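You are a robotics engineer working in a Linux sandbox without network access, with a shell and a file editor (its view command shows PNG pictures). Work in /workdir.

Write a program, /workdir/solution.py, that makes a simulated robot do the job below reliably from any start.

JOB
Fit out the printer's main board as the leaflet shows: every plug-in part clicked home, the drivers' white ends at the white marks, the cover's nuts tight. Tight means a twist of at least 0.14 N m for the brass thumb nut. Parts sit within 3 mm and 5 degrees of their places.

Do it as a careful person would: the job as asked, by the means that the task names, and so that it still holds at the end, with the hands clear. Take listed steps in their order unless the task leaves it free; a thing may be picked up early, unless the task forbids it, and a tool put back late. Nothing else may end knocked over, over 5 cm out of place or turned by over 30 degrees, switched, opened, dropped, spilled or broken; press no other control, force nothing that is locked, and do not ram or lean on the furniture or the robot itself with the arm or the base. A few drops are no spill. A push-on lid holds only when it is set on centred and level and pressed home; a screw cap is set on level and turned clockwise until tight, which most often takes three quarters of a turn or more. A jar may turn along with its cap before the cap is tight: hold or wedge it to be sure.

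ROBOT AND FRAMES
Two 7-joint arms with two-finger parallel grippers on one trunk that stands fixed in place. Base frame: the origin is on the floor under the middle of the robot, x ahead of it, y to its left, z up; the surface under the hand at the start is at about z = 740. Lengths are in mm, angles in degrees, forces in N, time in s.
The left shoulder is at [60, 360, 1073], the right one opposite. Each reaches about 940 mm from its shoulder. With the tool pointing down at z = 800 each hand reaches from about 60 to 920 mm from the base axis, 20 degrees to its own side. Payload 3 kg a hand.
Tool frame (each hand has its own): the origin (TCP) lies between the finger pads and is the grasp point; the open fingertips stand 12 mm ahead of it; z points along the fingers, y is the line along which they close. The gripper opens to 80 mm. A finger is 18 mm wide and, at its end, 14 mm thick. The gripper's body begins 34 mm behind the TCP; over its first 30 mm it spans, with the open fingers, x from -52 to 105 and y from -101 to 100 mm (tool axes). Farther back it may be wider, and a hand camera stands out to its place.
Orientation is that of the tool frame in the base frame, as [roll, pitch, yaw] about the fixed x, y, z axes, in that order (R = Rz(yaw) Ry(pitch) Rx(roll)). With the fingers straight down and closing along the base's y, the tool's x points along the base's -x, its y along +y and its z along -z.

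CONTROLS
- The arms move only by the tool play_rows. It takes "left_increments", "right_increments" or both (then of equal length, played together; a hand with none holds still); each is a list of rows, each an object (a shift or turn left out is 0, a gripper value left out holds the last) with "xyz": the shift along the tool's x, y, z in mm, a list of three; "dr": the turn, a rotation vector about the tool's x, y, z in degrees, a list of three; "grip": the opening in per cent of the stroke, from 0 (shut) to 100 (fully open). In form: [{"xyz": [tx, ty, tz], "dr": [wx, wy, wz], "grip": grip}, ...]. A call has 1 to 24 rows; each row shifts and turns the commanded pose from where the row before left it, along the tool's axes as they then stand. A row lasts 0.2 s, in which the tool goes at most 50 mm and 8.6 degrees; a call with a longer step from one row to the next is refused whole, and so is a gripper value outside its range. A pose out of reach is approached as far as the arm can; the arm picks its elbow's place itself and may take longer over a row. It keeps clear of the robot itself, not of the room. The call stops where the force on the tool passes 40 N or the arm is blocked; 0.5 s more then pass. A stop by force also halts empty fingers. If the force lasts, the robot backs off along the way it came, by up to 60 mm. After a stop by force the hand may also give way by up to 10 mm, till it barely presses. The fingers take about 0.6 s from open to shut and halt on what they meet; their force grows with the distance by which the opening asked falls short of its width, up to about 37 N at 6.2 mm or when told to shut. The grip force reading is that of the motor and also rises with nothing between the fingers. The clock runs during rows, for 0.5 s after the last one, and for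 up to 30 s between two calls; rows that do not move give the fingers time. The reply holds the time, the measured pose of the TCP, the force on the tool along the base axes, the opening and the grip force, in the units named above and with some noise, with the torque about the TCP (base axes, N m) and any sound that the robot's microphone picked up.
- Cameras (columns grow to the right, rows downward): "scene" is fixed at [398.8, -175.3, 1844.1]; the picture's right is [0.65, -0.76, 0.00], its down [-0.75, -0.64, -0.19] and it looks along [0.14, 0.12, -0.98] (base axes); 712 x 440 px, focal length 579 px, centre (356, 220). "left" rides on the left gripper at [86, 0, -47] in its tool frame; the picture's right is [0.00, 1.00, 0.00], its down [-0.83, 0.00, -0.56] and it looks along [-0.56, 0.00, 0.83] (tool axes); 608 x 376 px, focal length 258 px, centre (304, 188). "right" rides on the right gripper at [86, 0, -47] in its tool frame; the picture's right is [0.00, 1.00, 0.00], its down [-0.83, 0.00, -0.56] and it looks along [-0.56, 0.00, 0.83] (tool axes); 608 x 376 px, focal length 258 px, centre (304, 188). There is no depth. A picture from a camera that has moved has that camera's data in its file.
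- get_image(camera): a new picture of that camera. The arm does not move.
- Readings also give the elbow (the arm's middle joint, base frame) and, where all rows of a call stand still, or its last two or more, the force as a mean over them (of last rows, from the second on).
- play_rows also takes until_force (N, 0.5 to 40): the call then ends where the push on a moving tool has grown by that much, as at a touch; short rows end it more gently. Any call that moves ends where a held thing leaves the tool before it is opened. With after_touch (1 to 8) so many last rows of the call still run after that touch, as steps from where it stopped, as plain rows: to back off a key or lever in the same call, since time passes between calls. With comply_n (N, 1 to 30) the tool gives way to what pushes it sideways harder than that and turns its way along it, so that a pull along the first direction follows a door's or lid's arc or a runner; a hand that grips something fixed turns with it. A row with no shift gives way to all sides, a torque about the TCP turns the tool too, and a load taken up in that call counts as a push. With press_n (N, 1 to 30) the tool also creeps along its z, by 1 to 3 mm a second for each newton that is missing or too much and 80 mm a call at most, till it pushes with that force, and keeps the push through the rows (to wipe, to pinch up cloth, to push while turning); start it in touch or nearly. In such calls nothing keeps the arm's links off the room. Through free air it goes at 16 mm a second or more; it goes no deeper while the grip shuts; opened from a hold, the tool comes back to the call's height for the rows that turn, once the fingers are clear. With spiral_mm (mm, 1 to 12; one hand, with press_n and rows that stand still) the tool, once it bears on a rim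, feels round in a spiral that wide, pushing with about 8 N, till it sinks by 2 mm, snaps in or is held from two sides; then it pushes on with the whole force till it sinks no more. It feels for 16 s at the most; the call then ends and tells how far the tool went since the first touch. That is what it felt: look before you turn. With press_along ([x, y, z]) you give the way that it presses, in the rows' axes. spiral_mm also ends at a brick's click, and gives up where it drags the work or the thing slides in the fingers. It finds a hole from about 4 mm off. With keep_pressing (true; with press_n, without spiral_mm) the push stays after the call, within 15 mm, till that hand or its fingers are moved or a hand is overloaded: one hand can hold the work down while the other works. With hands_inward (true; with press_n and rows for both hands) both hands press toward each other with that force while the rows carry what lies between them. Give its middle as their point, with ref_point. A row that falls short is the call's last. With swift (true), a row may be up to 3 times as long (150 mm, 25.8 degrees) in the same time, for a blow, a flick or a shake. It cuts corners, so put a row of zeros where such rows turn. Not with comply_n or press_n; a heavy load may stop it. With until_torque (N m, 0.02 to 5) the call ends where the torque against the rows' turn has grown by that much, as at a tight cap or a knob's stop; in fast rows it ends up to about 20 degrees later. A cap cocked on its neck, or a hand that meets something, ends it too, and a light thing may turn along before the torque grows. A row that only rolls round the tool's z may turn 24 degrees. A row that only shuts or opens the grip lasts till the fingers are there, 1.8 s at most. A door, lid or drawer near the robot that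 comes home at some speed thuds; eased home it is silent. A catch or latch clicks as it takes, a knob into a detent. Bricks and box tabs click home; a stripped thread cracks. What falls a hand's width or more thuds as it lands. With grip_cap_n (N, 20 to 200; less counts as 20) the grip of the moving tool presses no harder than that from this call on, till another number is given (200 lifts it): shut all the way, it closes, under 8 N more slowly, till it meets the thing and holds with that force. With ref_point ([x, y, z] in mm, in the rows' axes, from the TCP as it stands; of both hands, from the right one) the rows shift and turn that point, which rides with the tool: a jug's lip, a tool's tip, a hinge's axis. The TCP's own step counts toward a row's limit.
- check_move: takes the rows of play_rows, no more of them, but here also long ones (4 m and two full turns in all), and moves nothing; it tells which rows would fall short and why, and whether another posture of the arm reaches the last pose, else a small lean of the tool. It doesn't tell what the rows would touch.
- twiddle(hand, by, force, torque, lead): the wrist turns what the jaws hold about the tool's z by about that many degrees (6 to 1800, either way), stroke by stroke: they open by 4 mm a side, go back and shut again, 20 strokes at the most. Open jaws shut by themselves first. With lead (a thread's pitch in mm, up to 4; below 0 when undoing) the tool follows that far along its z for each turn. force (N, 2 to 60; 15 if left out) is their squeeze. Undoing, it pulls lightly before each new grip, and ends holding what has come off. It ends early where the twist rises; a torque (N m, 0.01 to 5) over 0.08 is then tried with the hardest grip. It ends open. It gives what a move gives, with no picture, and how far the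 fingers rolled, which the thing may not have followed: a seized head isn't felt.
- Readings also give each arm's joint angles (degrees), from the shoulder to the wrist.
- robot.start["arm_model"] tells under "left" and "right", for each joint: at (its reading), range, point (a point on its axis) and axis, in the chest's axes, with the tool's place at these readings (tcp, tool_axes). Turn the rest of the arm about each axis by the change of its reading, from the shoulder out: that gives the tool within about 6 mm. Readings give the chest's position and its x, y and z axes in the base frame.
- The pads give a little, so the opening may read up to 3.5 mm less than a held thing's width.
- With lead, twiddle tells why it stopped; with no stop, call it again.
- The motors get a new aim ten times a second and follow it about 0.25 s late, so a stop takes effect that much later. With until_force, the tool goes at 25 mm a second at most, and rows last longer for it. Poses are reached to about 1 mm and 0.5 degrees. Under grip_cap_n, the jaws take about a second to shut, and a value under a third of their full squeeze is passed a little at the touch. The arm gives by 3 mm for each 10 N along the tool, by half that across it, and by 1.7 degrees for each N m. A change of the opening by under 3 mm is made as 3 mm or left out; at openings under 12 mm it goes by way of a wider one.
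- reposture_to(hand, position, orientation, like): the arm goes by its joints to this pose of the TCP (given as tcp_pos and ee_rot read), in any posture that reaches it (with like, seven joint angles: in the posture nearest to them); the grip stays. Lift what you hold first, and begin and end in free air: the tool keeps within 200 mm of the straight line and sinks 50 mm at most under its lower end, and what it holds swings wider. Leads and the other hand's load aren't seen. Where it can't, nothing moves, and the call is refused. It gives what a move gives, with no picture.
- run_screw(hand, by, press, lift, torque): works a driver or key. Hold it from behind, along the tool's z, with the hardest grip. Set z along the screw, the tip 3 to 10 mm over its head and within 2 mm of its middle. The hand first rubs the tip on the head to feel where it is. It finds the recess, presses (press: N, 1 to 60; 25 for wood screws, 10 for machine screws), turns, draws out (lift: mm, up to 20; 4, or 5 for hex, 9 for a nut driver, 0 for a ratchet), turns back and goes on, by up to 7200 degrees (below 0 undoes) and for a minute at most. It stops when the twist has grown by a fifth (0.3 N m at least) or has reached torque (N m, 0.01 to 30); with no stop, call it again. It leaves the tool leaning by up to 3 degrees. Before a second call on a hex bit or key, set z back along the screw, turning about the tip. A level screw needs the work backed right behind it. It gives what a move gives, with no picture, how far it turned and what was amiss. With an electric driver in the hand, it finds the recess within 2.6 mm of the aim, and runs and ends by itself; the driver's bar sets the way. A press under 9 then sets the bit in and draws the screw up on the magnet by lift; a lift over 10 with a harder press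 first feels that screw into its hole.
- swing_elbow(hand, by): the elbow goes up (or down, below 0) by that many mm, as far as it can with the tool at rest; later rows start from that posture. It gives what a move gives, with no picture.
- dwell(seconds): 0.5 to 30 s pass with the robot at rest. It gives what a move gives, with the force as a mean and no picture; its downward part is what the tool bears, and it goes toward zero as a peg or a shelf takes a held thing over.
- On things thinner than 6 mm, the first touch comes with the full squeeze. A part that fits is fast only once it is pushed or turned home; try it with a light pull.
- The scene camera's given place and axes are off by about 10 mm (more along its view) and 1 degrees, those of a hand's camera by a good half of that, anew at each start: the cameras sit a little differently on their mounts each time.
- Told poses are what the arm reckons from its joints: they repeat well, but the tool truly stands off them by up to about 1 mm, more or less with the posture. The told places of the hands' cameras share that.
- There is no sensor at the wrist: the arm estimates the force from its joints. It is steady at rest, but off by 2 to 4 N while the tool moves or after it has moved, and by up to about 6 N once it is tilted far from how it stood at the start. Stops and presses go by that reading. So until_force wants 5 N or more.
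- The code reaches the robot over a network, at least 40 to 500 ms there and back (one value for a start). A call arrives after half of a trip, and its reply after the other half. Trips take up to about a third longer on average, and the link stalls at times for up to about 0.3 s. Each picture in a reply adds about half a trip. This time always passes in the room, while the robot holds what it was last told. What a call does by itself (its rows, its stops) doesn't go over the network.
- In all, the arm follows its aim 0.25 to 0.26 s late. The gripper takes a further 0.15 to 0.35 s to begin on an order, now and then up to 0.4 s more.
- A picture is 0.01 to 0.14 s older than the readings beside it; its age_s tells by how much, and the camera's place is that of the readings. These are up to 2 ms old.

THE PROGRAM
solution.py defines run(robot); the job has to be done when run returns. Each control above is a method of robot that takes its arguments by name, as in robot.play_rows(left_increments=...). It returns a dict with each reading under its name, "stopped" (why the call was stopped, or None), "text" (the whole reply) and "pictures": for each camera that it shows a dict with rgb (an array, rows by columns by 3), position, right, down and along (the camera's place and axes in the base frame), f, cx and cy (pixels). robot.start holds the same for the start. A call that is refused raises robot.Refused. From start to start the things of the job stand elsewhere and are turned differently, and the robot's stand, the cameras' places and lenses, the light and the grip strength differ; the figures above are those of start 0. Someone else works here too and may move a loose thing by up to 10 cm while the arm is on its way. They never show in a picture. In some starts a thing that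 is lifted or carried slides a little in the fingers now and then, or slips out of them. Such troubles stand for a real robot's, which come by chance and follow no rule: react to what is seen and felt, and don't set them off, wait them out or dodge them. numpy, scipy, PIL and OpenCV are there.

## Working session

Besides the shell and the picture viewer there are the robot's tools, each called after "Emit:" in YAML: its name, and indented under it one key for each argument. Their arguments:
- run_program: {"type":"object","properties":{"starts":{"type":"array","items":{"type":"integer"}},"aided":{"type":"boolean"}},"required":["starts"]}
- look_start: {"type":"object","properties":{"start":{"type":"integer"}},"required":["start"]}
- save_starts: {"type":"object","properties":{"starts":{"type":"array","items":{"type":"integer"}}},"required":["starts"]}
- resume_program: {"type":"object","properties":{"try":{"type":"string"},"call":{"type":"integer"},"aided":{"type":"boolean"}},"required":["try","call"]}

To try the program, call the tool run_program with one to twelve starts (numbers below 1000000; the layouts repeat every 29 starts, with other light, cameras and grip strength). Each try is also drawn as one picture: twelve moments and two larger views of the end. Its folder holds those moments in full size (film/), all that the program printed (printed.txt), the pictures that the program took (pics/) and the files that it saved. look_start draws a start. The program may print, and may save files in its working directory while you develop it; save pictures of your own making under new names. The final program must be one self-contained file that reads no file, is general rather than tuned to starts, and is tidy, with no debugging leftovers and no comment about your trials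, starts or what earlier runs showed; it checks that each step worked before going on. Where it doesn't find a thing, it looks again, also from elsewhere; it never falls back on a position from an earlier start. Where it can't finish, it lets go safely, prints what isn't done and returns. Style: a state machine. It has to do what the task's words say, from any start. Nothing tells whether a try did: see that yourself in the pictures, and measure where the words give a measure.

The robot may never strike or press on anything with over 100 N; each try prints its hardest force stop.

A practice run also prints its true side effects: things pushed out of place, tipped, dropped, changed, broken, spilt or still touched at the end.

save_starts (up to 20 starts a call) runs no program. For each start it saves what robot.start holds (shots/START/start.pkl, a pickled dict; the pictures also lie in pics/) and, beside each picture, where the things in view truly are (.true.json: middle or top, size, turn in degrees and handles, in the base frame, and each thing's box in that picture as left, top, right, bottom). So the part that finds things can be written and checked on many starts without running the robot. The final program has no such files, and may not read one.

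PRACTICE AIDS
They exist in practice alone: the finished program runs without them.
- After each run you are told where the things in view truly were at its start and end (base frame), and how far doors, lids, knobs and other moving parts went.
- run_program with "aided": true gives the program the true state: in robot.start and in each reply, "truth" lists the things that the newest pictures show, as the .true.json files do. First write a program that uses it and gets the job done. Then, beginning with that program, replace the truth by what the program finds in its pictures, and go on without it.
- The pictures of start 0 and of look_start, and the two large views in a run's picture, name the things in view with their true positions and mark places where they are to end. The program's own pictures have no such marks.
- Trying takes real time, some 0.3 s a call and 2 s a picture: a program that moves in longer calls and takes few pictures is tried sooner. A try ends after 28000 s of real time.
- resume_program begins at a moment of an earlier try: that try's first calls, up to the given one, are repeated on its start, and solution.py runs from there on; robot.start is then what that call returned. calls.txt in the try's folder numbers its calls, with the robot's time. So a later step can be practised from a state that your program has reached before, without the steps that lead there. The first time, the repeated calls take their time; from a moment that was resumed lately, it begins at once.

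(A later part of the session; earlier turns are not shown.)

View /workdir/tmp/scenes1.png

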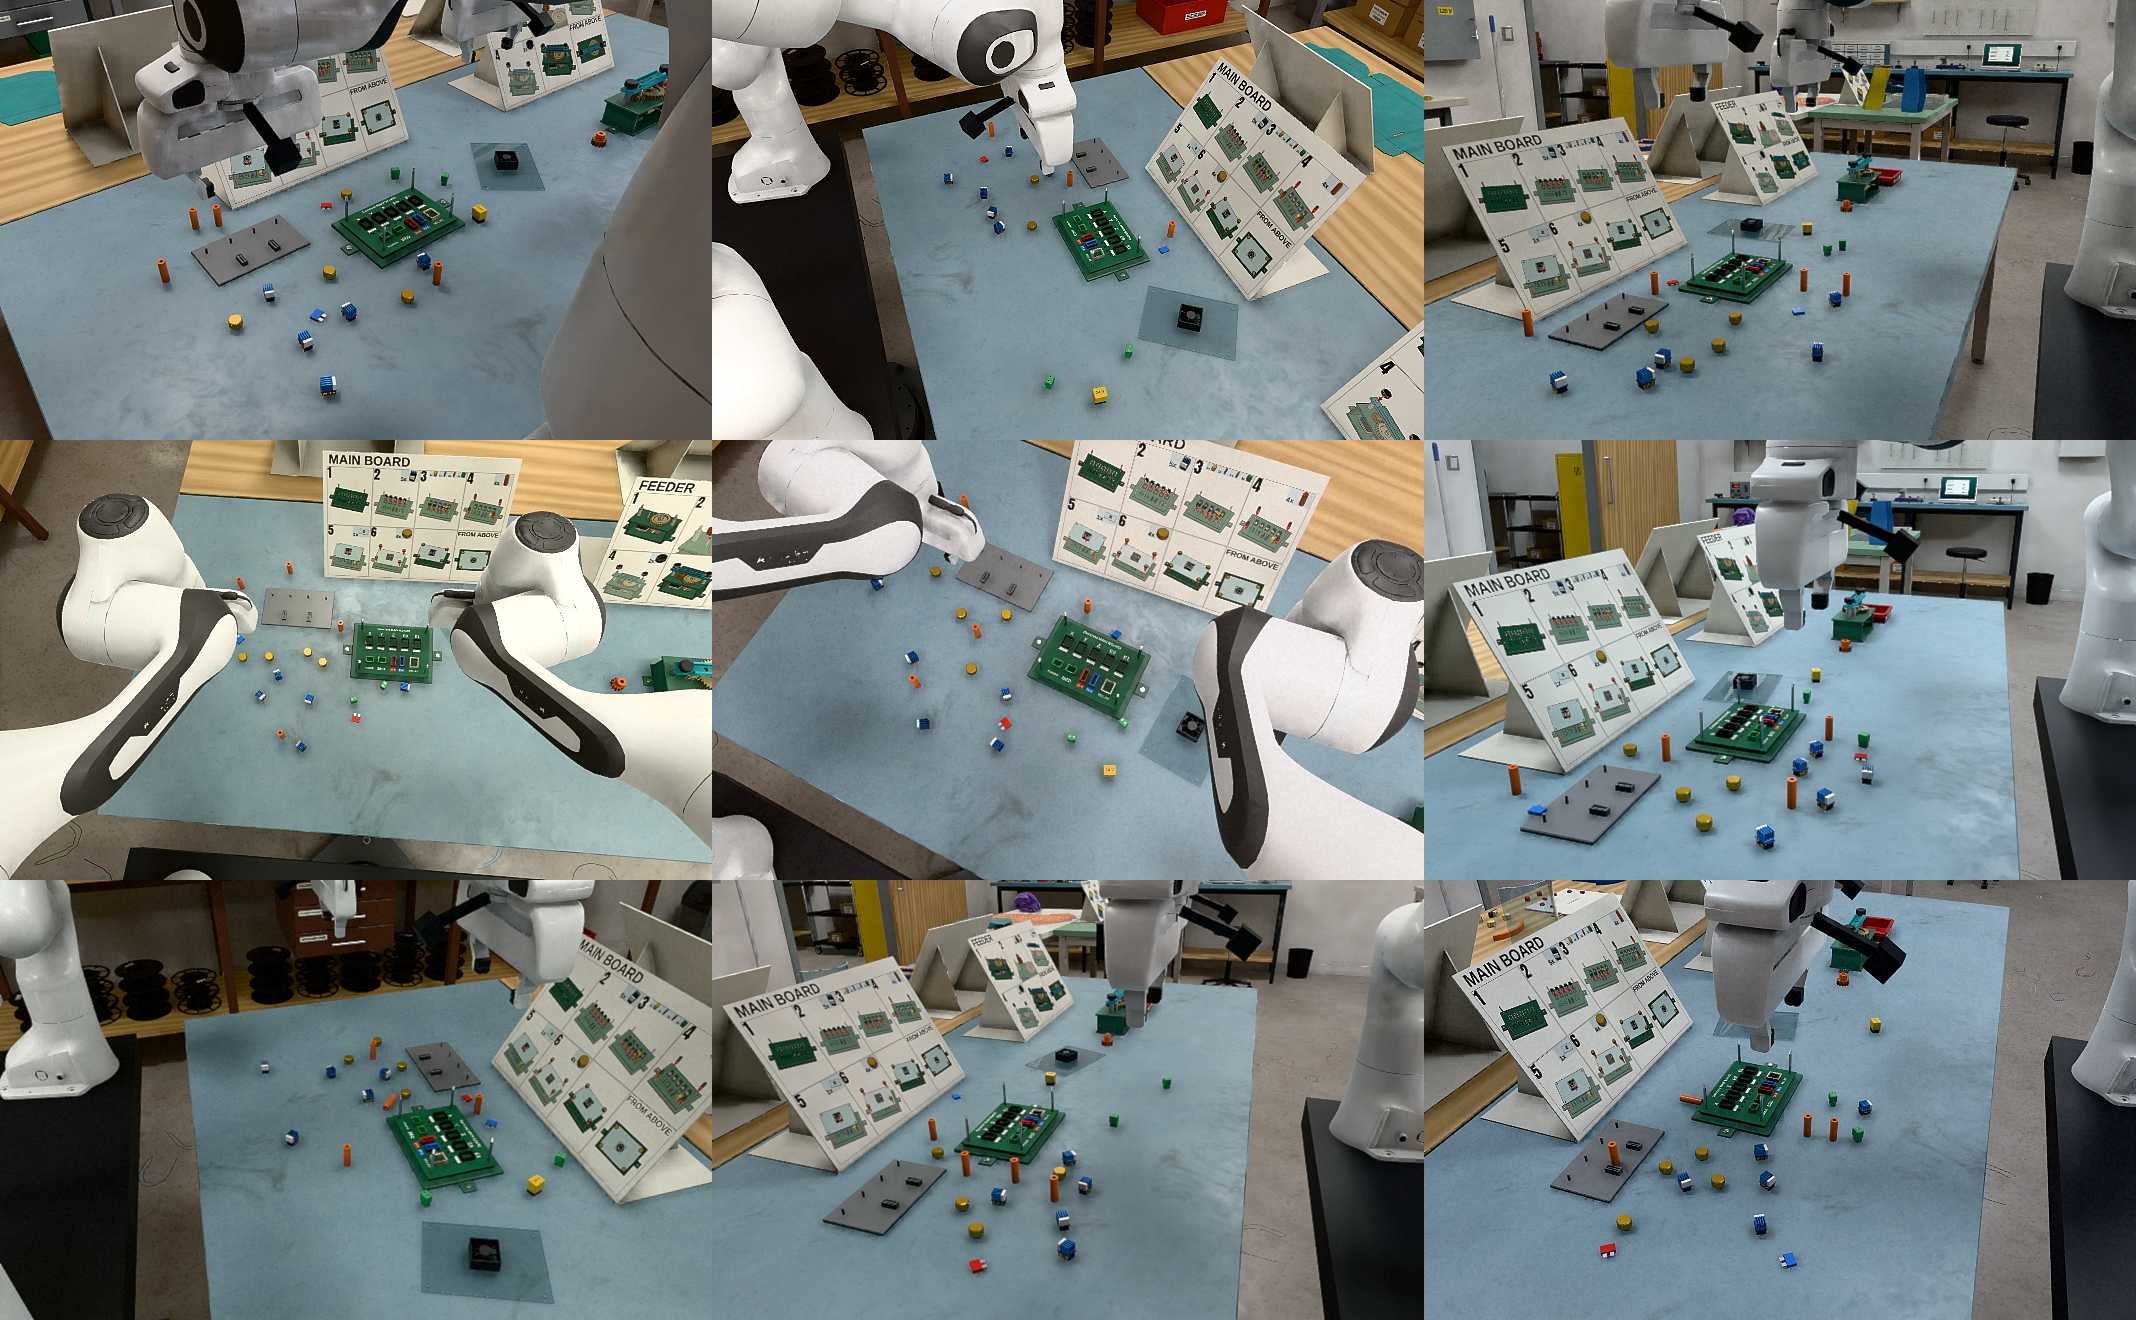

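```bash
cd /workdir; python3 -c "
import json,pickle,numpy as np
from collections import defaultdict
ALL=defaultdict(list)
for n in range(29):
    T={}
    for c in ['scene','left','right']:
        for t in json.load(open(f'shots/{n}/pics/000_{c}.true.json'))['things']:
            T[(t['name'],tuple(t['centre']))]=t
    for (nm,c),t in T.items():
        ALL[nm].append(c)
        usual={'blue fuse':(743,90),'red fuse':(743,90),'brass thumb nut':(748,0),'fan cover':(752,0),'motor driver':(751,0),'spacer sleeve':(760,0),'terminal block':(751,0),'yellow relay':(753,0)}
        if nm not in usual or usual[nm]!=(c[2],t['tilt']): print(n,t)
    if len(T)!=16: print(n,len(T))
for k,v in ALL.items():
    v=np.array(v); print(k,len(v),v.min(0),v.max(0))
"
```

```text
2 {'name': 'red fuse', 'centre': [754.0, 82.0, 749.0], 'size': [5.0, 19.0, 20.0], 'yaw': 24.0, 'tilt': 90, 'foot_top_z': [746.0, 751.0], 'box': [495, 177, 510, 190]}
6 {'name': 'spacer sleeve', 'centre': [769.0, 85.0, 766.0], 'size': [12.0, 12.0, 40.0], 'yaw': -132.0, 'tilt': 0, 'foot_top_z': [746.0, 786.0], 'box': [465, 223, 484, 243]}
7 {'name': 'spacer sleeve', 'centre': [672.0, -13.0, 746.0], 'size': [12.0, 12.0, 40.0], 'yaw': 95.0, 'tilt': 90, 'foot_top_z': [738.0, 755.0], 'box': [417, 185, 431, 212]}
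13 {'name': 'blue fuse', 'centre': [710.0, -35.0, 747.0], 'size': [5.0, 19.0, 20.0], 'yaw': 180.0, 'tilt': 86, 'foot_top_z': [740.0, 753.0], 'box': [465, 160, 485, 170]}
14 {'name': 'blue fuse', 'centre': [784.0, 300.0, 749.0], 'size': [5.0, 19.0, 20.0], 'yaw': 169.0, 'tilt': 90, 'foot_top_z': [746.0, 751.0], 'box': [586, 197, 604, 207]}
15 {'name': 'spacer sleeve', 'centre': [632.0, 67.0, 746.0], 'size': [12.0, 12.0, 40.0], 'yaw': -40.0, 'tilt': 90, 'foot_top_z': [738.0, 755.0], 'box': [475, 49, 499, 75]}
17 {'name': 'spacer sleeve', 'centre': [771.0, -22.0, 746.0], 'size': [12.0, 12.0, 40.0], 'yaw': -90.0, 'tilt': 90, 'foot_top_z': [738.0, 755.0], 'box': [417, 170, 433, 196]}
17 {'name': 'spacer sleeve', 'centre': [806.0, 168.0, 766.0], 'size': [12.0, 12.0, 40.0], 'yaw': 172.0, 'tilt': 0, 'foot_top_z': [746.0, 786.0], 'box': [536, 198, 567, 221]}
20 {'name': 'spacer sleeve', 'centre': [583.0, -144.0, 746.0], 'size': [12.0, 12.0, 40.0], 'yaw': -164.0, 'tilt': 90, 'foot_top_z': [738.0, 755.0], 'box': [331, 127, 359, 141]}
22 {'name': 'blue fuse', 'centre': [669.0, 91.0, 746.0], 'size': [5.0, 19.0, 20.0], 'yaw': -1.0, 'tilt': 93, 'foot_top_z': [740.0, 752.0], 'box': [486, 156, 500, 168]}
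23 {'name': 'red fuse', 'centre': [611.0, 95.0, 745.0], 'size': [5.0, 19.0, 20.0], 'yaw': -6.0, 'tilt': 90, 'foot_top_z': [740.0, 750.0], 'box': [445, 152, 459, 165]}
24 {'name': 'spacer sleeve', 'centre': [597.0, -6.0, 746.0], 'size': [12.0, 12.0, 40.0], 'yaw': -100.0, 'tilt': 90, 'foot_top_z': [739.0, 753.0], 'box': [472, 72, 495, 102]}
25 {'name': 'spacer sleeve', 'centre': [695.0, 47.0, 746.0], 'size': [12.0, 12.0, 40.0], 'yaw': 9.0, 'tilt': 90, 'foot_top_z': [739.0, 753.0], 'box': [535, 192, 571, 203]}
28 {'name': 'spacer sleeve', 'centre': [589.0, -72.0, 746.0], 'size': [12.0, 12.0, 40.0], 'yaw': 90.0, 'tilt': 90, 'foot_top_z': [737.0, 755.0], 'box': [416, 135, 430, 161]}
28 {'name': 'spacer sleeve', 'centre': [803.0, 219.0, 766.0], 'size': [12.0, 12.0, 40.0], 'yaw': 137.0, 'tilt': 0, 'foot_top_z': [746.0, 786.0], 'box': [533, 241, 555, 261]}
spacer sleeve 116 [ 378. -225.  746.] [911. 409. 766.]
fan cover 29 [ 602. -547.  752.] [ 788. -214.  752.]
motor driver 145 [ 344. -223.  751.] [714. 425. 751.]
terminal block 58 [ 328. -468.  751.] [848.  62. 751.]
red fuse 29 [ 438. -252.  743.] [823. 347. 749.]
blue fuse 29 [ 449. -277.  743.] [886. 347. 749.]
yellow relay 29 [ 446. -467.  753.] [776.   7. 753.]
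brass thumb nut 29 [512. 104. 748.] [795. 414. 748.]
```

View /workdir/tmp/scenes2.png

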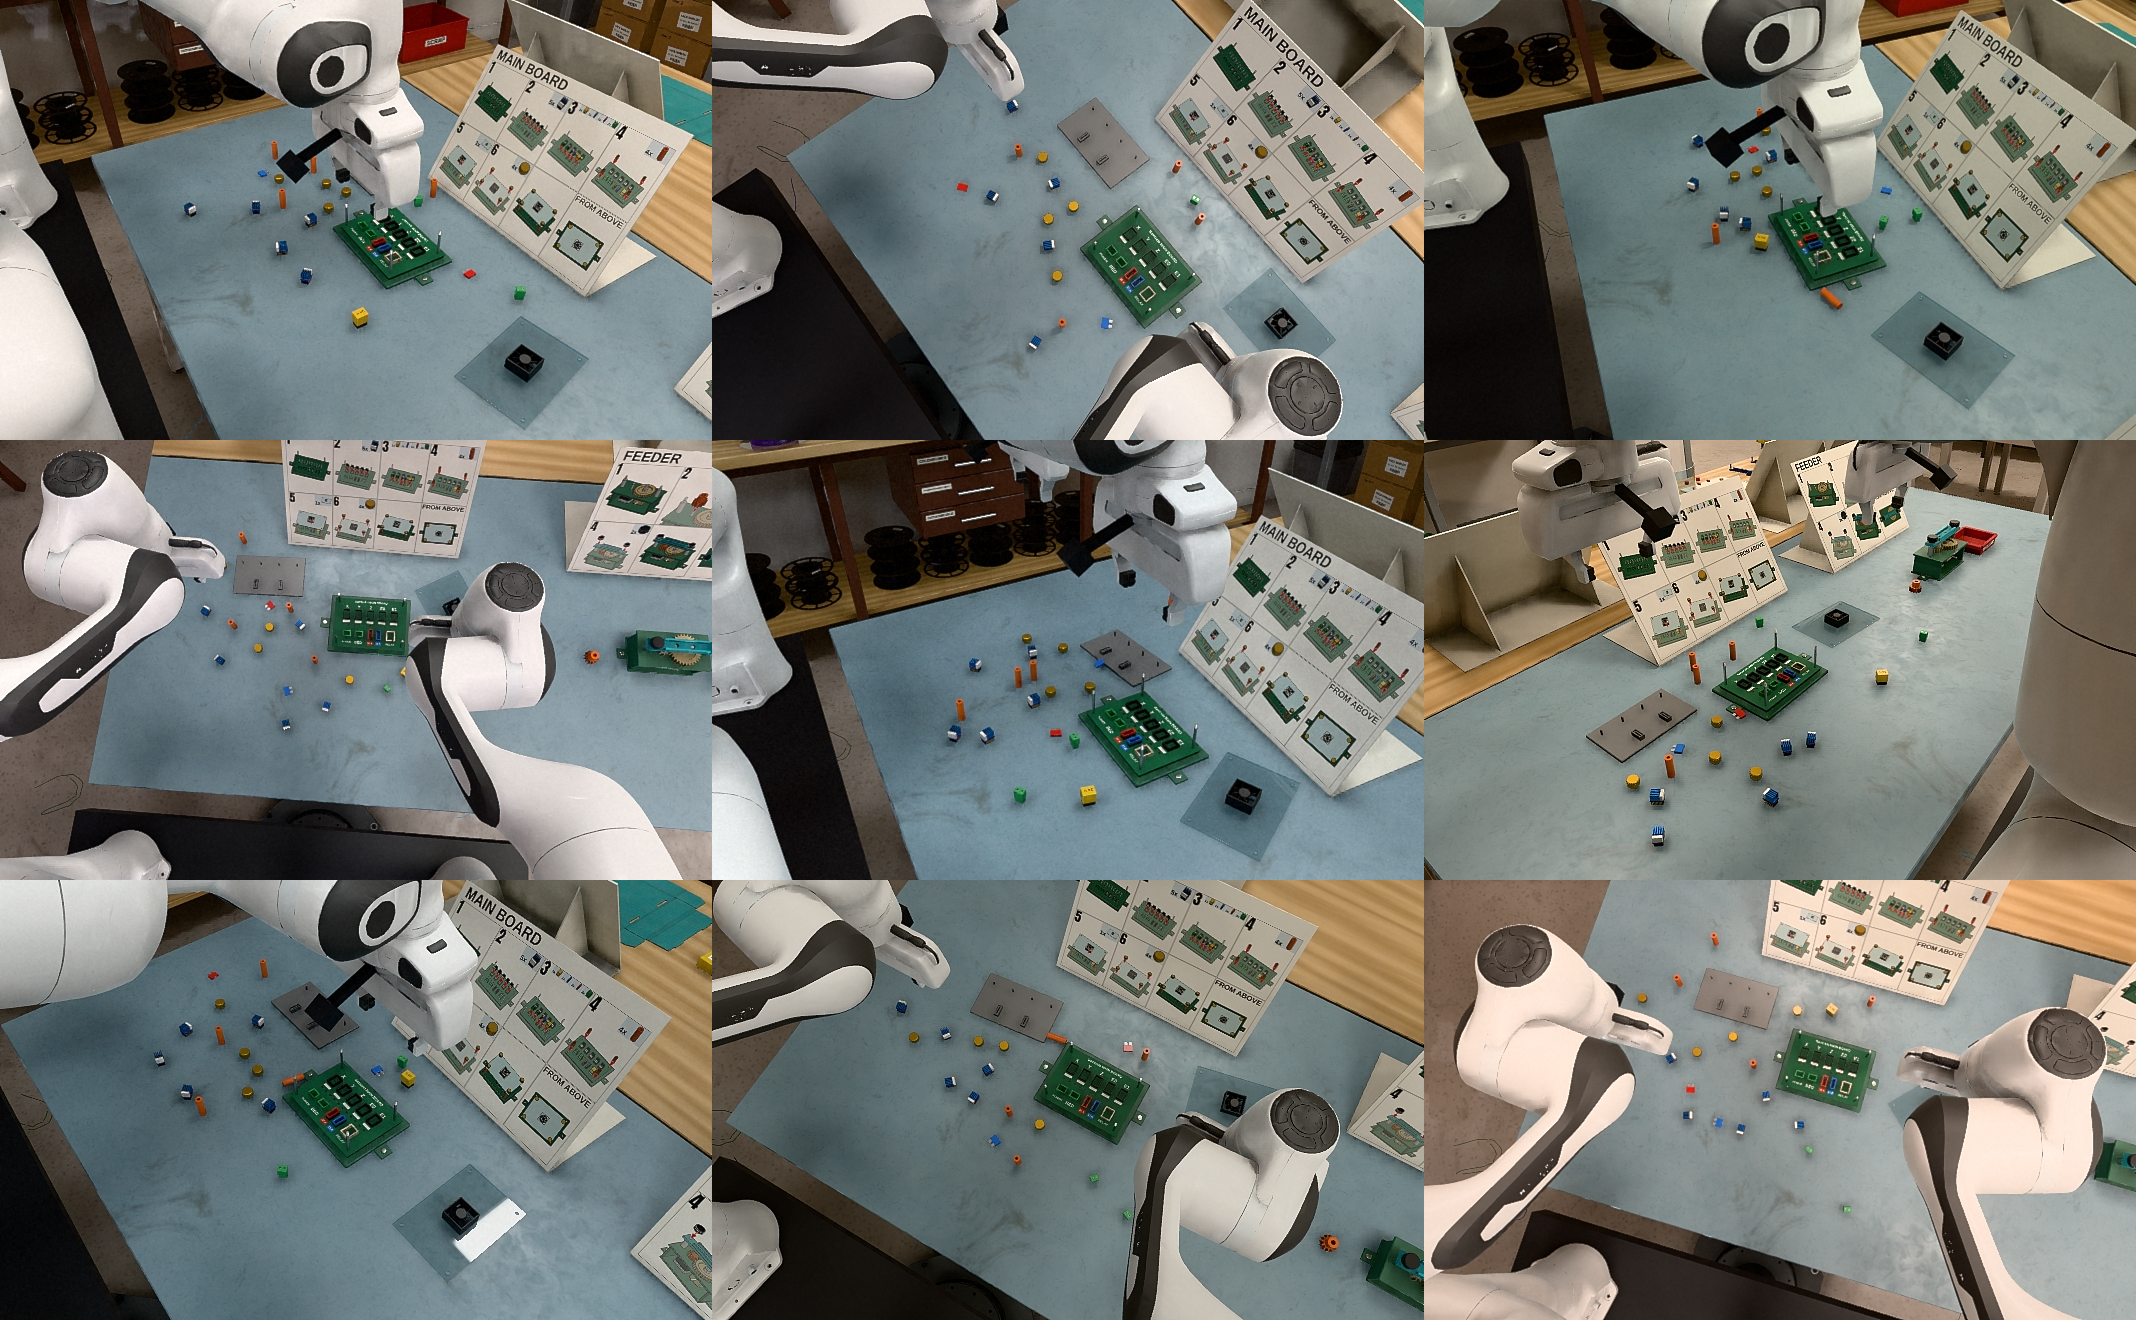

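```bash
cd /workdir; mkdir -p dev; cat > dev/base0.py <<'EOF'
import numpy as np, pickle, time
from scipy.spatial.transform import Rotation as Rot
def Rm(rpy): return Rot.from_euler('xyz', rpy, degrees=True).as_matrix()
def down(yaw=0., pitch=0., roll=0.):
    # yaw about base z; pitch about tool y; roll about tool x
    return Rot.from_euler('z', yaw, degrees=True).as_matrix() @ np.diag([-1.,1,-1]) @ Rot.from_euler('y', pitch, degrees=True).as_matrix() @ Rot.from_euler('x', roll, degrees=True).as_matrix()
class H:
    def __init__(s, robot):
        s.r=robot; s.last=robot.start; s.log=[]
    def pose(s,h): return np.array(s.last[h+'_tcp_pos'],float), Rm(s.last[h+'_ee_rot'])
    def rows(s,h,p,R,step=45,rstep=8,grip=None,frm=None):
        p0,R0=frm or s.pose(h)
        rv=Rot.from_matrix(R0.T@R).as_rotvec(degrees=True)
        n=int(max(1,np.ceil(np.linalg.norm(p-p0)/step),np.ceil(np.linalg.norm(rv)/rstep)))
        out=[]
        for i in range(n):
            Ri=R0@Rot.from_rotvec(rv*i/n,degrees=True).as_matrix()
            r={'xyz':(Ri.T@(p-p0)/n).tolist(),'dr':(rv/n).tolist()}
            if grip is not None: r['grip']=grip
            out.append(r)
        return out
    def play(s,h,rows,**k):
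        t=time.time()
        s.last=s.r.play_rows(**{h+'_increments':rows},**k)
        return s.last
    def go(s,h,p,R,**k):
        p=np.array(p,float)
        rows=s.rows(h,p,R,**k)
        for i in range(0,len(rows),24): s.play(h,rows[i:i+24])
        q,Q=s.pose(h)
        print(h,'go',p.round(1),'err',(q-p).round(2),Rot.from_matrix(R.T@Q).as_rotvec(degrees=True).round(2),s.last['stopped'],'t',s.last['t'],list(s.last.get('pictures',{})))
    def shot(s,cam,tag):
        r=s.r.get_image(camera=cam)
        d={k:v for k,v in r.items() if k!='pictures'}
        d['pic']={k:(np.array(v) if k=='rgb' else v) for k,v in dict(r['pictures'][cam]).items()}; d['tag']=tag; d['cam']=cam
        s.log.append(d)
        return d
    def save(s): pickle.dump(s.log,open('log.pkl','wb'))
EOF
cat dev/base0.py > solution.py; cat >> solution.py <<'EOF'
def run(robot):
    h=H(robot)
    print([m for m in dir(robot) if not m.startswith('_')])
    h.go('left',[450,330,1000],down())
    print(h.last['text'])
    h.go('right',[640,-110,900],down())
    d=h.shot('right','board0'); print(d['text'])
    h.go('right',[640,-110,850],down())
    h.shot('right','board1')
    h.go('right',[690,-110,880],down(0,-25))
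    h.shot('right','board2')
    h.shot('scene','s')
    h.go('right',[740,-110,960],down(0,20))
    h.shot('right','leaf')
    h.go('right',[740,-10,960],down(0,20))
    h.shot('right','leaf')
    h.go('right',[740,-200,960],down(0,20))
    h.shot('right','leaf')
    h.save()
EOF
```

```text
(no output)
```

Emit:
run_program:
  starts: [0]
  aided: true

```text
start 0: the program ran to its end; ended at 13 s after 14 calls; force stops 0; side effects: none; picture: runs/003_start0/film.png
truly, at the start (base frame, mm): spacer sleeve middle [739.0, -41.0, 760.0], turned -103.0 degrees; spacer sleeve middle [814.0, 14.0, 760.0], turned -5.0 degrees; spacer sleeve middle [444.0, -50.0, 760.0], turned 152.0 degrees; spacer sleeve middle [517.0, -114.0, 760.0], turned -98.0 degrees; fan cover middle [710.0, -392.0, 752.0], turned 63.0 degrees; motor driver middle [375.0, 191.0, 751.0], turned 35.0 degrees; motor driver middle [648.0, 139.0, 751.0], turned -103.0 degrees; motor driver middle [644.0, 84.0, 751.0], turned 100.0 degrees; motor driver middle [484.0, -19.0, 751.0], turned 89.0 degrees; motor driver middle [519.0, -65.0, 751.0], turned 22.0 degrees; terminal block middle [519.0, -426.0, 751.0], turned 171.0 degrees; terminal block middle [561.0, -252.0, 751.0], turned 0.0 degrees; red fuse middle [513.0, 241.0, 743.0], turned 0.0 degrees; blue fuse middle [787.0, -88.0, 743.0], turned -93.0 degrees; yellow relay middle [481.0, -138.0, 753.0], turned 2.0 degrees; brass thumb nut middle [512.0, 133.0, 748.0], turned 129.0 degrees
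truly, at the end (base frame, mm): spacer sleeve middle [739.0, -41.0, 760.0], turned -103.0 degrees; spacer sleeve middle [814.0, 14.0, 760.0], turned -5.0 degrees; spacer sleeve middle [444.0, -50.0, 760.0], turned 152.0 degrees; spacer sleeve middle [517.0, -114.0, 760.0], turned -98.0 degrees; fan cover middle [710.0, -392.0, 752.0], turned 63.0 degrees; motor driver middle [375.0, 191.0, 751.0], turned 35.0 degrees; motor driver middle [648.0, 139.0, 751.0], turned -103.0 degrees; motor driver middle [644.0, 84.0, 751.0], turned 100.0 degrees; motor driver middle [484.0, -19.0, 751.0], turned 89.0 degrees; motor driver middle [519.0, -65.0, 751.0], turned 22.0 degrees; terminal block middle [561.0, -252.0, 751.0], turned 0.0 degrees; red fuse middle [513.0, 241.0, 743.0], turned 0.0 degrees; blue fuse middle [787.0, -88.0, 743.0], turned -93.0 degrees; yellow relay middle [481.0, -138.0, 753.0], turned 2.0 degrees; brass thumb nut middle [512.0, 133.0, 748.0], turned 129.0 degrees; brass thumb nut middle [591.0, 56.0, 748.0], turned -88.0 degrees
['Refused', 'start']
left go [ 450.  330. 1000.] err [0.1 0.1 0.1] [ 0.2 -0.1  0.1] None t 1.6 []
t: 1.6
left_tcp_pos: [450.1, 330.1, 1000.1]
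left_ee_rot: [-179.8, 0.1, 179.9]
left_wrist_force: [0.7, 0.4, -2.5]
left_torque: [0.05, -0.07, 0.03]
left_finger_gap: 80.1
left_gripper_force: 0.0
left_joint angles: [10.1, -21.9, -5.9, 152.9, -2.7, 48.9, 6.3]
left_elbow: [19.9, 376.0, 1396.9]
right_tcp_pos: [456.7, -261.4, 1042.4]
right_ee_rot: [-180.0, 0.0, -180.0]
right_wrist_force: [-0.7, -1.4, -0.3]
right_torque: [0.04, -0.17, 0.11]
right_finger_gap: 80.1
right_gripper_force: 0.1
right_joint angles: [6.5, -22.4, 7.2, 146.4, 3.3, 55.9, 11.3]
right_elbow: [13.9, -355.0, 1395.7]
left joints allow a turn about the tool's z of: [260.0, -120.0]
chest position: [0.1, 0.2, 1072.9]
chest axes: [[1.0, 0.0001, -0.0001], [-0.0001, 1.0, 0.0001], [0.0001, -0.0001, 1.0]]
right go [ 640. -110.  900.] err [ 0.9 -1.1  0.9] [ 0. -0. -0.] None t 4.4 []
taken
right go [ 640. -110.  850.] err [ 0.1  0.3 -0.3] [ 0. -0. -0.] None t 5.6 []
right go [ 690. -110.  880.] err [-1.  -0.2  0.3] [-0.13  0.   -0.27] None t 7.2 []
right go [ 740. -110.  960.] err [ 0.5 -0.5  0.4] [-0.1  -0.1   0.28] None t 10.0 []
right go [740. -10. 960.] err [ -0.4 -88.5  -0.4] [-0.1  -0.1   0.28] None t 11.2 []
right go [ 740. -200.  960.] err [0.1 0.9 0.2] [-0.17  0.   -0.09] None t 12.7 []
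```

```bash
cd /workdir; ls -R runs/003_start0 | head -50; cat runs/003_start0/calls.txt; python3 -c "
import pickle
L=pickle.load(open('runs/003_start0/log.pkl','rb'))
print({k:v for k,v in L[0].items() if k not in('pic','truth')}); print({k:v for k,v in L[0]['pic'].items() if k!='rgb'})
from PIL import Image
for i,d in enumerate(L):
    im=Image.fromarray(d['pic']['rgb']); im.resize((im.width*2,im.height*2),Image.LANCZOS).save(f'tmp/e{i}.png')
"
```

```text
runs/003_start0:
calls.txt
film
film.png
log.pkl
pics
printed.txt
solution.py

runs/003_start0/film:
00_0s.png
01_0s.png
02_6s.png
03_6s.png
04_6s.png
05_8s.png
06_8s.png
07_13s.png
08_13s.png
09_13s.png
10_13s.png
11_13s.png

runs/003_start0/pics:
000_left.json
000_left.png
000_right.json
000_right.png
000_scene.json
000_scene.png
003_right.json
003_right.png
006_right.json
006_right.png
008_right.json
008_right.png
009_scene.json
009_scene.png
011_right.json
011_right.png
013_right.json
013_right.png
016_right.json
016_right.png
1 1.6 s play_rows
2 4.4 s play_rows
3 4.5 s get_image
4 5.6 s play_rows
5 5.8 s get_image
6 7.2 s play_rows
7 7.4 s get_image
8 7.5 s get_image
9 10.0 s play_rows
10 10.1 s get_image
11 11.2 s play_rows
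12 11.3 s get_image
13 12.7 s play_rows
14 12.8 s get_image
{'stopped': None, 'text': 'taken', 'taken': '', 'tag': 'board0', 'cam': 'right'}
{'position': array([ 555.6, -111.8,  948. ]), 'right': array([ 6.e-04,  1.e+00, -1.e-04]), 'down': array([ 8.259e-01, -5.000e-04,  5.638e-01]), 'along': array([ 5.638e-01, -3.000e-04, -8.259e-01]), 'f': 257.6, 'cx': 304.0, 'cy': 188.0, 'age_s': 0.097}
```

View /workdir/tmp/e1.png

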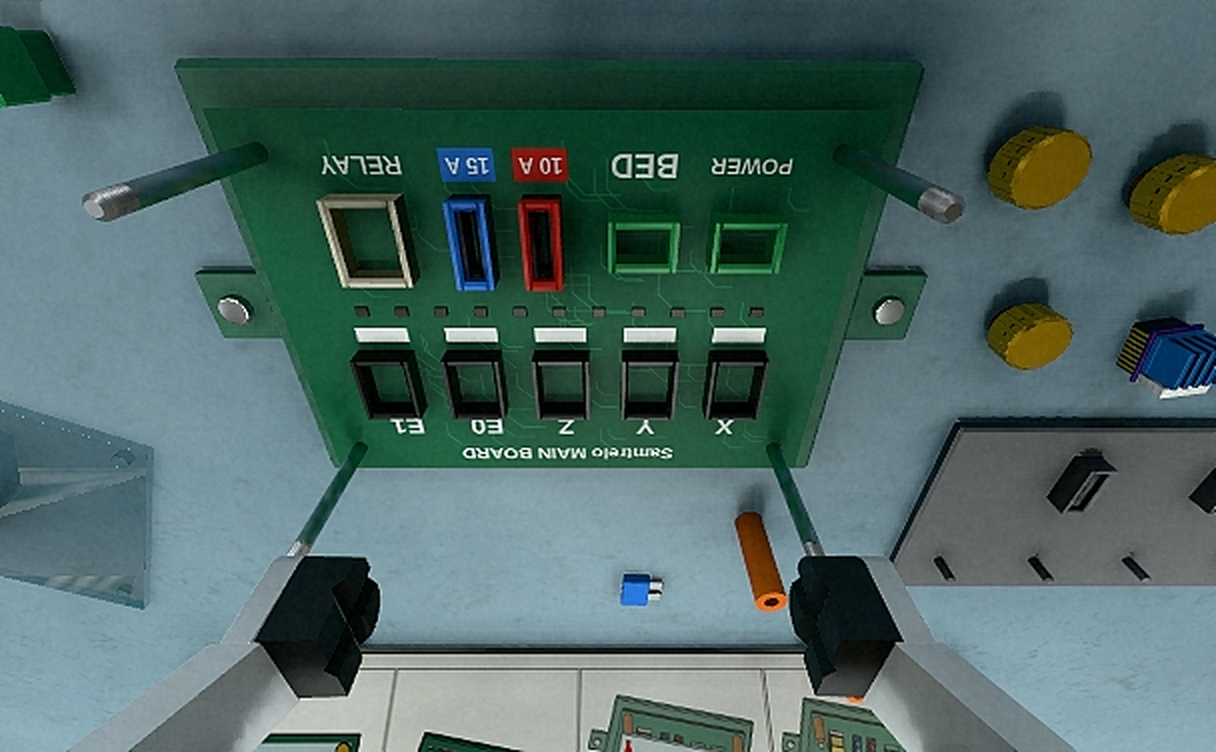

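View /workdir/tmp/e4.png

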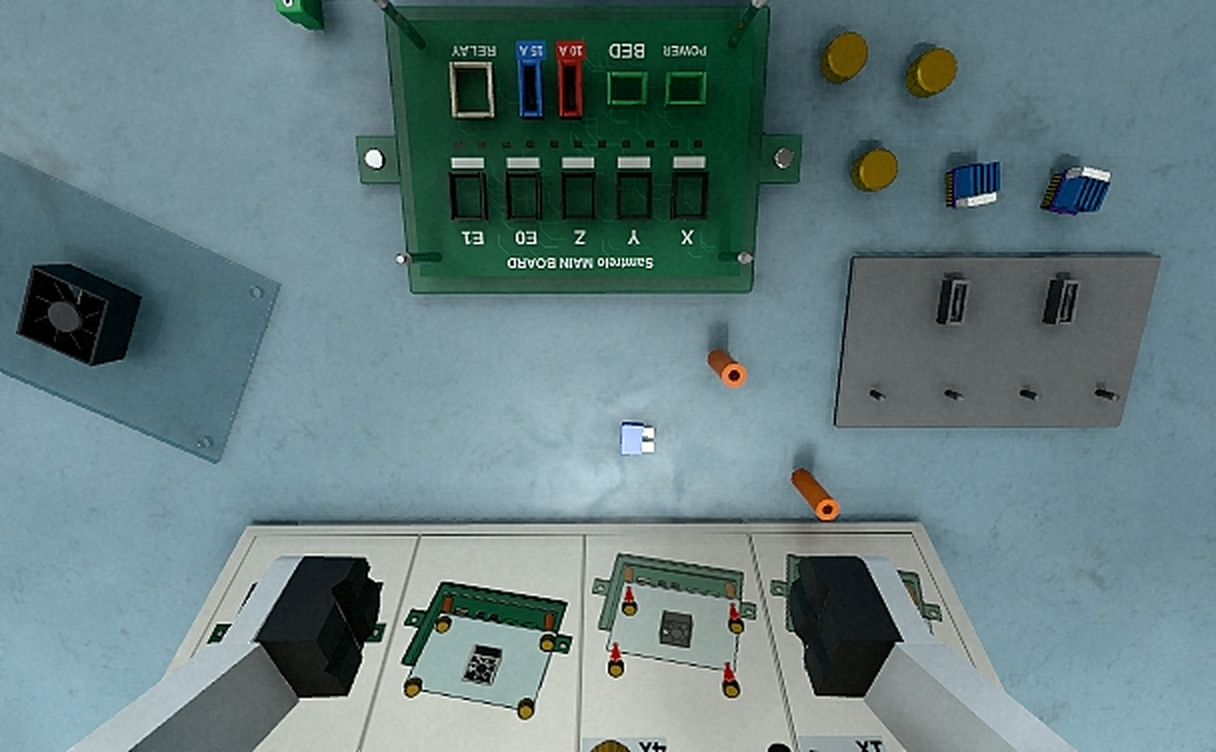

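```bash
cd /workdir; cat dev/base0.py > solution.py; cat >> solution.py <<'EOF'
def view(h,hand,target,yaw,pitch,dist,tag):
    R=down(yaw,pitch)
    along=R@np.array([-0.5637,0,0.826]); c=np.array(target,float)-along*dist
    p=c-R@np.array([86,0,-47.])
    q,Q=h.pose(hand)
    h.go(hand,p,R)
    h.shot(hand,tag)
def run(robot):
    h=H(robot)
    h.go('left',[450,380,1000],down())
    h.go('right',[760,-20,960],down(0,-30))
    h.shot('right','leaf')
    h.go('right',[760,-180,960],down(0,-30))
    h.shot('right','leaf')
    h.go('right',[800,-100,1020],down(0,-20))
    h.shot('right','leaf')
    h.go('right',[600,-250,900],down(0,0))
    for yaw in (0,60,-60):
        view(h,'right',[561,-252,751],yaw,-20,125,'term')
    view(h,'right',[561,-252,751],0,25,125,'term')
    h.go('right',[500,-138,900],down(0,0))
    for yaw in (0,-50):
        view(h,'right',[481,-138,753],yaw,-20,135,'relay')
    h.go('right',[500,-138,900],down(0,0))
    h.go('right',[450,-380,1000],down())
    h.go('left',[400,191,900],down())
    for yaw in (35,-55):
        view(h,'left',[375,191,751],yaw,-20,125,'drv')
    view(h,'left',[375,191,751],35,25,125,'drv')
    h.go('left',[500,241,900],down())
    for yaw in (0,-60):
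        view(h,'left',[513,241,743],yaw,-20,125,'fuse')
    view(h,'left',[513,241,743],0,25,125,'fuse')
    h.save()
EOF
```

```text
(no output)
```

Emit:
run_program:
  starts: [0]
  aided: true

```text
start 0: the program ran to its end; ended at 48 s after 37 calls; force stops 5, the hardest at 46 N; side effects: none; picture: runs/004_start0/film.png
truly, at the start (base frame, mm): spacer sleeve middle [739.0, -41.0, 760.0], turned -103.0 degrees; spacer sleeve middle [814.0, 14.0, 760.0], turned -5.0 degrees; spacer sleeve middle [444.0, -50.0, 760.0], turned 152.0 degrees; spacer sleeve middle [517.0, -114.0, 760.0], turned -98.0 degrees; fan cover middle [710.0, -392.0, 752.0], turned 63.0 degrees; motor driver middle [375.0, 191.0, 751.0], turned 35.0 degrees; motor driver middle [648.0, 139.0, 751.0], turned -103.0 degrees; motor driver middle [644.0, 84.0, 751.0], turned 100.0 degrees; motor driver middle [484.0, -19.0, 751.0], turned 89.0 degrees; motor driver middle [519.0, -65.0, 751.0], turned 22.0 degrees; terminal block middle [519.0, -426.0, 751.0], turned 171.0 degrees; terminal block middle [561.0, -252.0, 751.0], turned 0.0 degrees; red fuse middle [513.0, 241.0, 743.0], turned 0.0 degrees; blue fuse middle [787.0, -88.0, 743.0], turned -93.0 degrees; yellow relay middle [481.0, -138.0, 753.0], turned 2.0 degrees; brass thumb nut middle [512.0, 133.0, 748.0], turned 129.0 degrees
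truly, at the end (base frame, mm): spacer sleeve middle [739.0, -41.0, 760.0], turned -103.0 degrees; spacer sleeve middle [814.0, 14.0, 760.0], turned -5.0 degrees; spacer sleeve middle [444.0, -50.0, 760.0], turned 152.0 degrees; spacer sleeve middle [517.0, -114.0, 760.0], turned -98.0 degrees; fan cover middle [710.0, -392.0, 752.0], turned 63.0 degrees; motor driver middle [648.0, 139.0, 751.0], turned -103.0 degrees; motor driver middle [644.0, 84.0, 751.0], turned 100.0 degrees; motor driver middle [484.0, -19.0, 751.0], turned 89.0 degrees; motor driver middle [519.0, -65.0, 751.0], turned 22.0 degrees; terminal block middle [519.0, -426.0, 751.0], turned 171.0 degrees; terminal block middle [561.0, -252.0, 751.0], turned 0.0 degrees; red fuse middle [513.0, 241.0, 743.0], turned 0.0 degrees; blue fuse middle [787.0, -88.0, 743.0], turned -93.0 degrees; yellow relay middle [481.0, -138.0, 753.0], turned 2.0 degrees; brass thumb nut middle [512.0, 133.0, 748.0], turned 129.0 degrees; brass thumb nut middle [591.0, 56.0, 748.0], turned -88.0 degrees
60.] err [ 0.8 -1.3 -1.2] [-0.35 -0.5  -0.26] None t 6.0 []
right go [ 800. -100. 1020.] err [ 0.9  0.9 -0.3] [0.23 0.1  0.09] None t 8.2 []
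right go [ 600. -250.  900.] err [0.7 0.1 0. ] [-0.2 -0.2 -0.1] None t 11.2 []
right go [ 556.4 -252.   809.2] err [-0.06 -0.5  -0.87] [0.14 0.   0.38] None t 12.6 []
right go [ 558.7 -256.   809.2] err [-0.28  1.12  0.73] [-0.1   0.4  -0.28] None t 15.0 []
right go [ 558.7 -248.   809.2] err [-0.28 -0.12 -0.27] [0.1  0.1  0.28] None t 19.0 []
right go [ 598.9 -252.   795.4] err [-0.85 -0.6   0.59] [-0.15 -0.5  -0.55] None t 21.8 []
right go [ 500. -138.  900.] err [  94.3 -107.5  -97.1] [ 0.53 21.01  1.24] stopped in row 2 (right hand): the force on the tool passed its limit at 40 N (the readings are from after the stop); the commanded pose is now the measured one t 23.0 []
right go [ 468.2 -138.   817. ] err [ 123.96 -105.6   -12.41] [ 1.47 35.43  2.51] stopped in row 2 (right hand): the force on the tool passed its limit at 40 N (the readings are from after the stop); the commanded pose is now the measured one t 24.0 []
right go [ 472.8 -128.2  817. ] err [ 110.6  -110.37   -9.41] [ -0.17  25.76 -37.65] stopped in row 3 (right hand): the force on the tool passed its limit at 46 N (the readings are from after the stop); the commanded pose is now the measured one t 25.3 []
right go [ 500. -138.  900.] err [  83.1 -100.5  -91.5] [ 3.36  7.27 13.43] stopped in row 2 (right hand): the force on the tool passed its limit at 40 N (the readings are from after the stop); the commanded pose is now the measured one t 26.4 []
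right go [ 450. -380. 1000.] err [ 131.1  136.5 -188.4] [ 3.31  6.67 13.86] stopped in row 2 (right hand): the force on the tool passed its limit at 40 N (the readings are from after the stop); the commanded pose is now the measured one t 27.4 []
left go [400. 191. 900.] err [-0.6 -0.2 -0.4] [-0.2  0.  -0. ] None t 29.0 []
left go [371.2 188.3 809.2] err [ 0.4   0.86 -0.17] [ 0.03 -0.   -0.19] None t 32.8 []
left go [372.3 194.8 809.2] err [ 0.26 -0.2   0.33] [0.17 0.   0.19] None t 36.0 []
left go [406.  212.7 795.4] err [-0.31 -0.41 -0.21] [-0.32  0.1  -0.18] None t 39.4 []
left go [500. 241. 900.] err [-0.3  0.7  1.1] [ 0.2 -0.1  0.2] None t 41.4 []
left go [508.4 241.  801.2] err [0.44 0.8  0.13] [-0.3   0.   -0.28] None t 42.6 []
left go [510.7 245.  801.2] err [-0.48 -0.32 -0.07] [ 0.27 -0.2   0.19] None t 45.1 []
left go [550.9 241.  787.4] err [-0.35  0.3   0.09] [-0.15 -0.4  -0.55] None t 47.9 []
```

```bash
cd /workdir; cat > dev/mont.py <<'EOF'
import sys,pickle,numpy as np
from PIL import Image, ImageDraw
def mont(ims,cols,out,labels=None):
    ims=[Image.fromarray(i) if isinstance(i,np.ndarray) else i for i in ims]
    w=max(i.width for i in ims);h=max(i.height for i in ims)
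    W=Image.new('RGB',(w*min(cols,len(ims)),h*((len(ims)+cols-1)//cols)))
    d=ImageDraw.Draw(W)
    for k,i in enumerate(ims):
        W.paste(i,((k%cols)*w,(k//cols)*h))
        if labels: d.text(((k%cols)*w+2,(k//cols)*h+2),str(labels[k]),fill=(255,255,0))
    W.save(out)
def crop(rgb,u,v,r,s,rot=False):
    im=Image.fromarray(rgb).crop((int(u-r),int(v-r),int(u+r),int(v+r))).resize((2*r*s,2*r*s),Image.BICUBIC)
    return im.rotate(180) if rot else im
EOF
python3 -c "
import pickle,sys
sys.path.insert(0,'dev')
from mont import *
L=pickle.load(open('runs/004_start0/log.pkl','rb'))
print([d['tag'] for d in L])
im=Image.fromarray(L[2]['pic']['rgb']).rotate(180); im.resize((im.width*3,im.height*3),Image.LANCZOS).save('tmp/a.png')
mont([crop(d['pic']['rgb'],304,188,45,4,True) for d in L[3:7]+L[9:]],5,'tmp/b.png')
"
```

```text
['leaf', 'leaf', 'leaf', 'term', 'term', 'term', 'term', 'relay', 'relay', 'drv', 'drv', 'drv', 'fuse', 'fuse', 'fuse']
```

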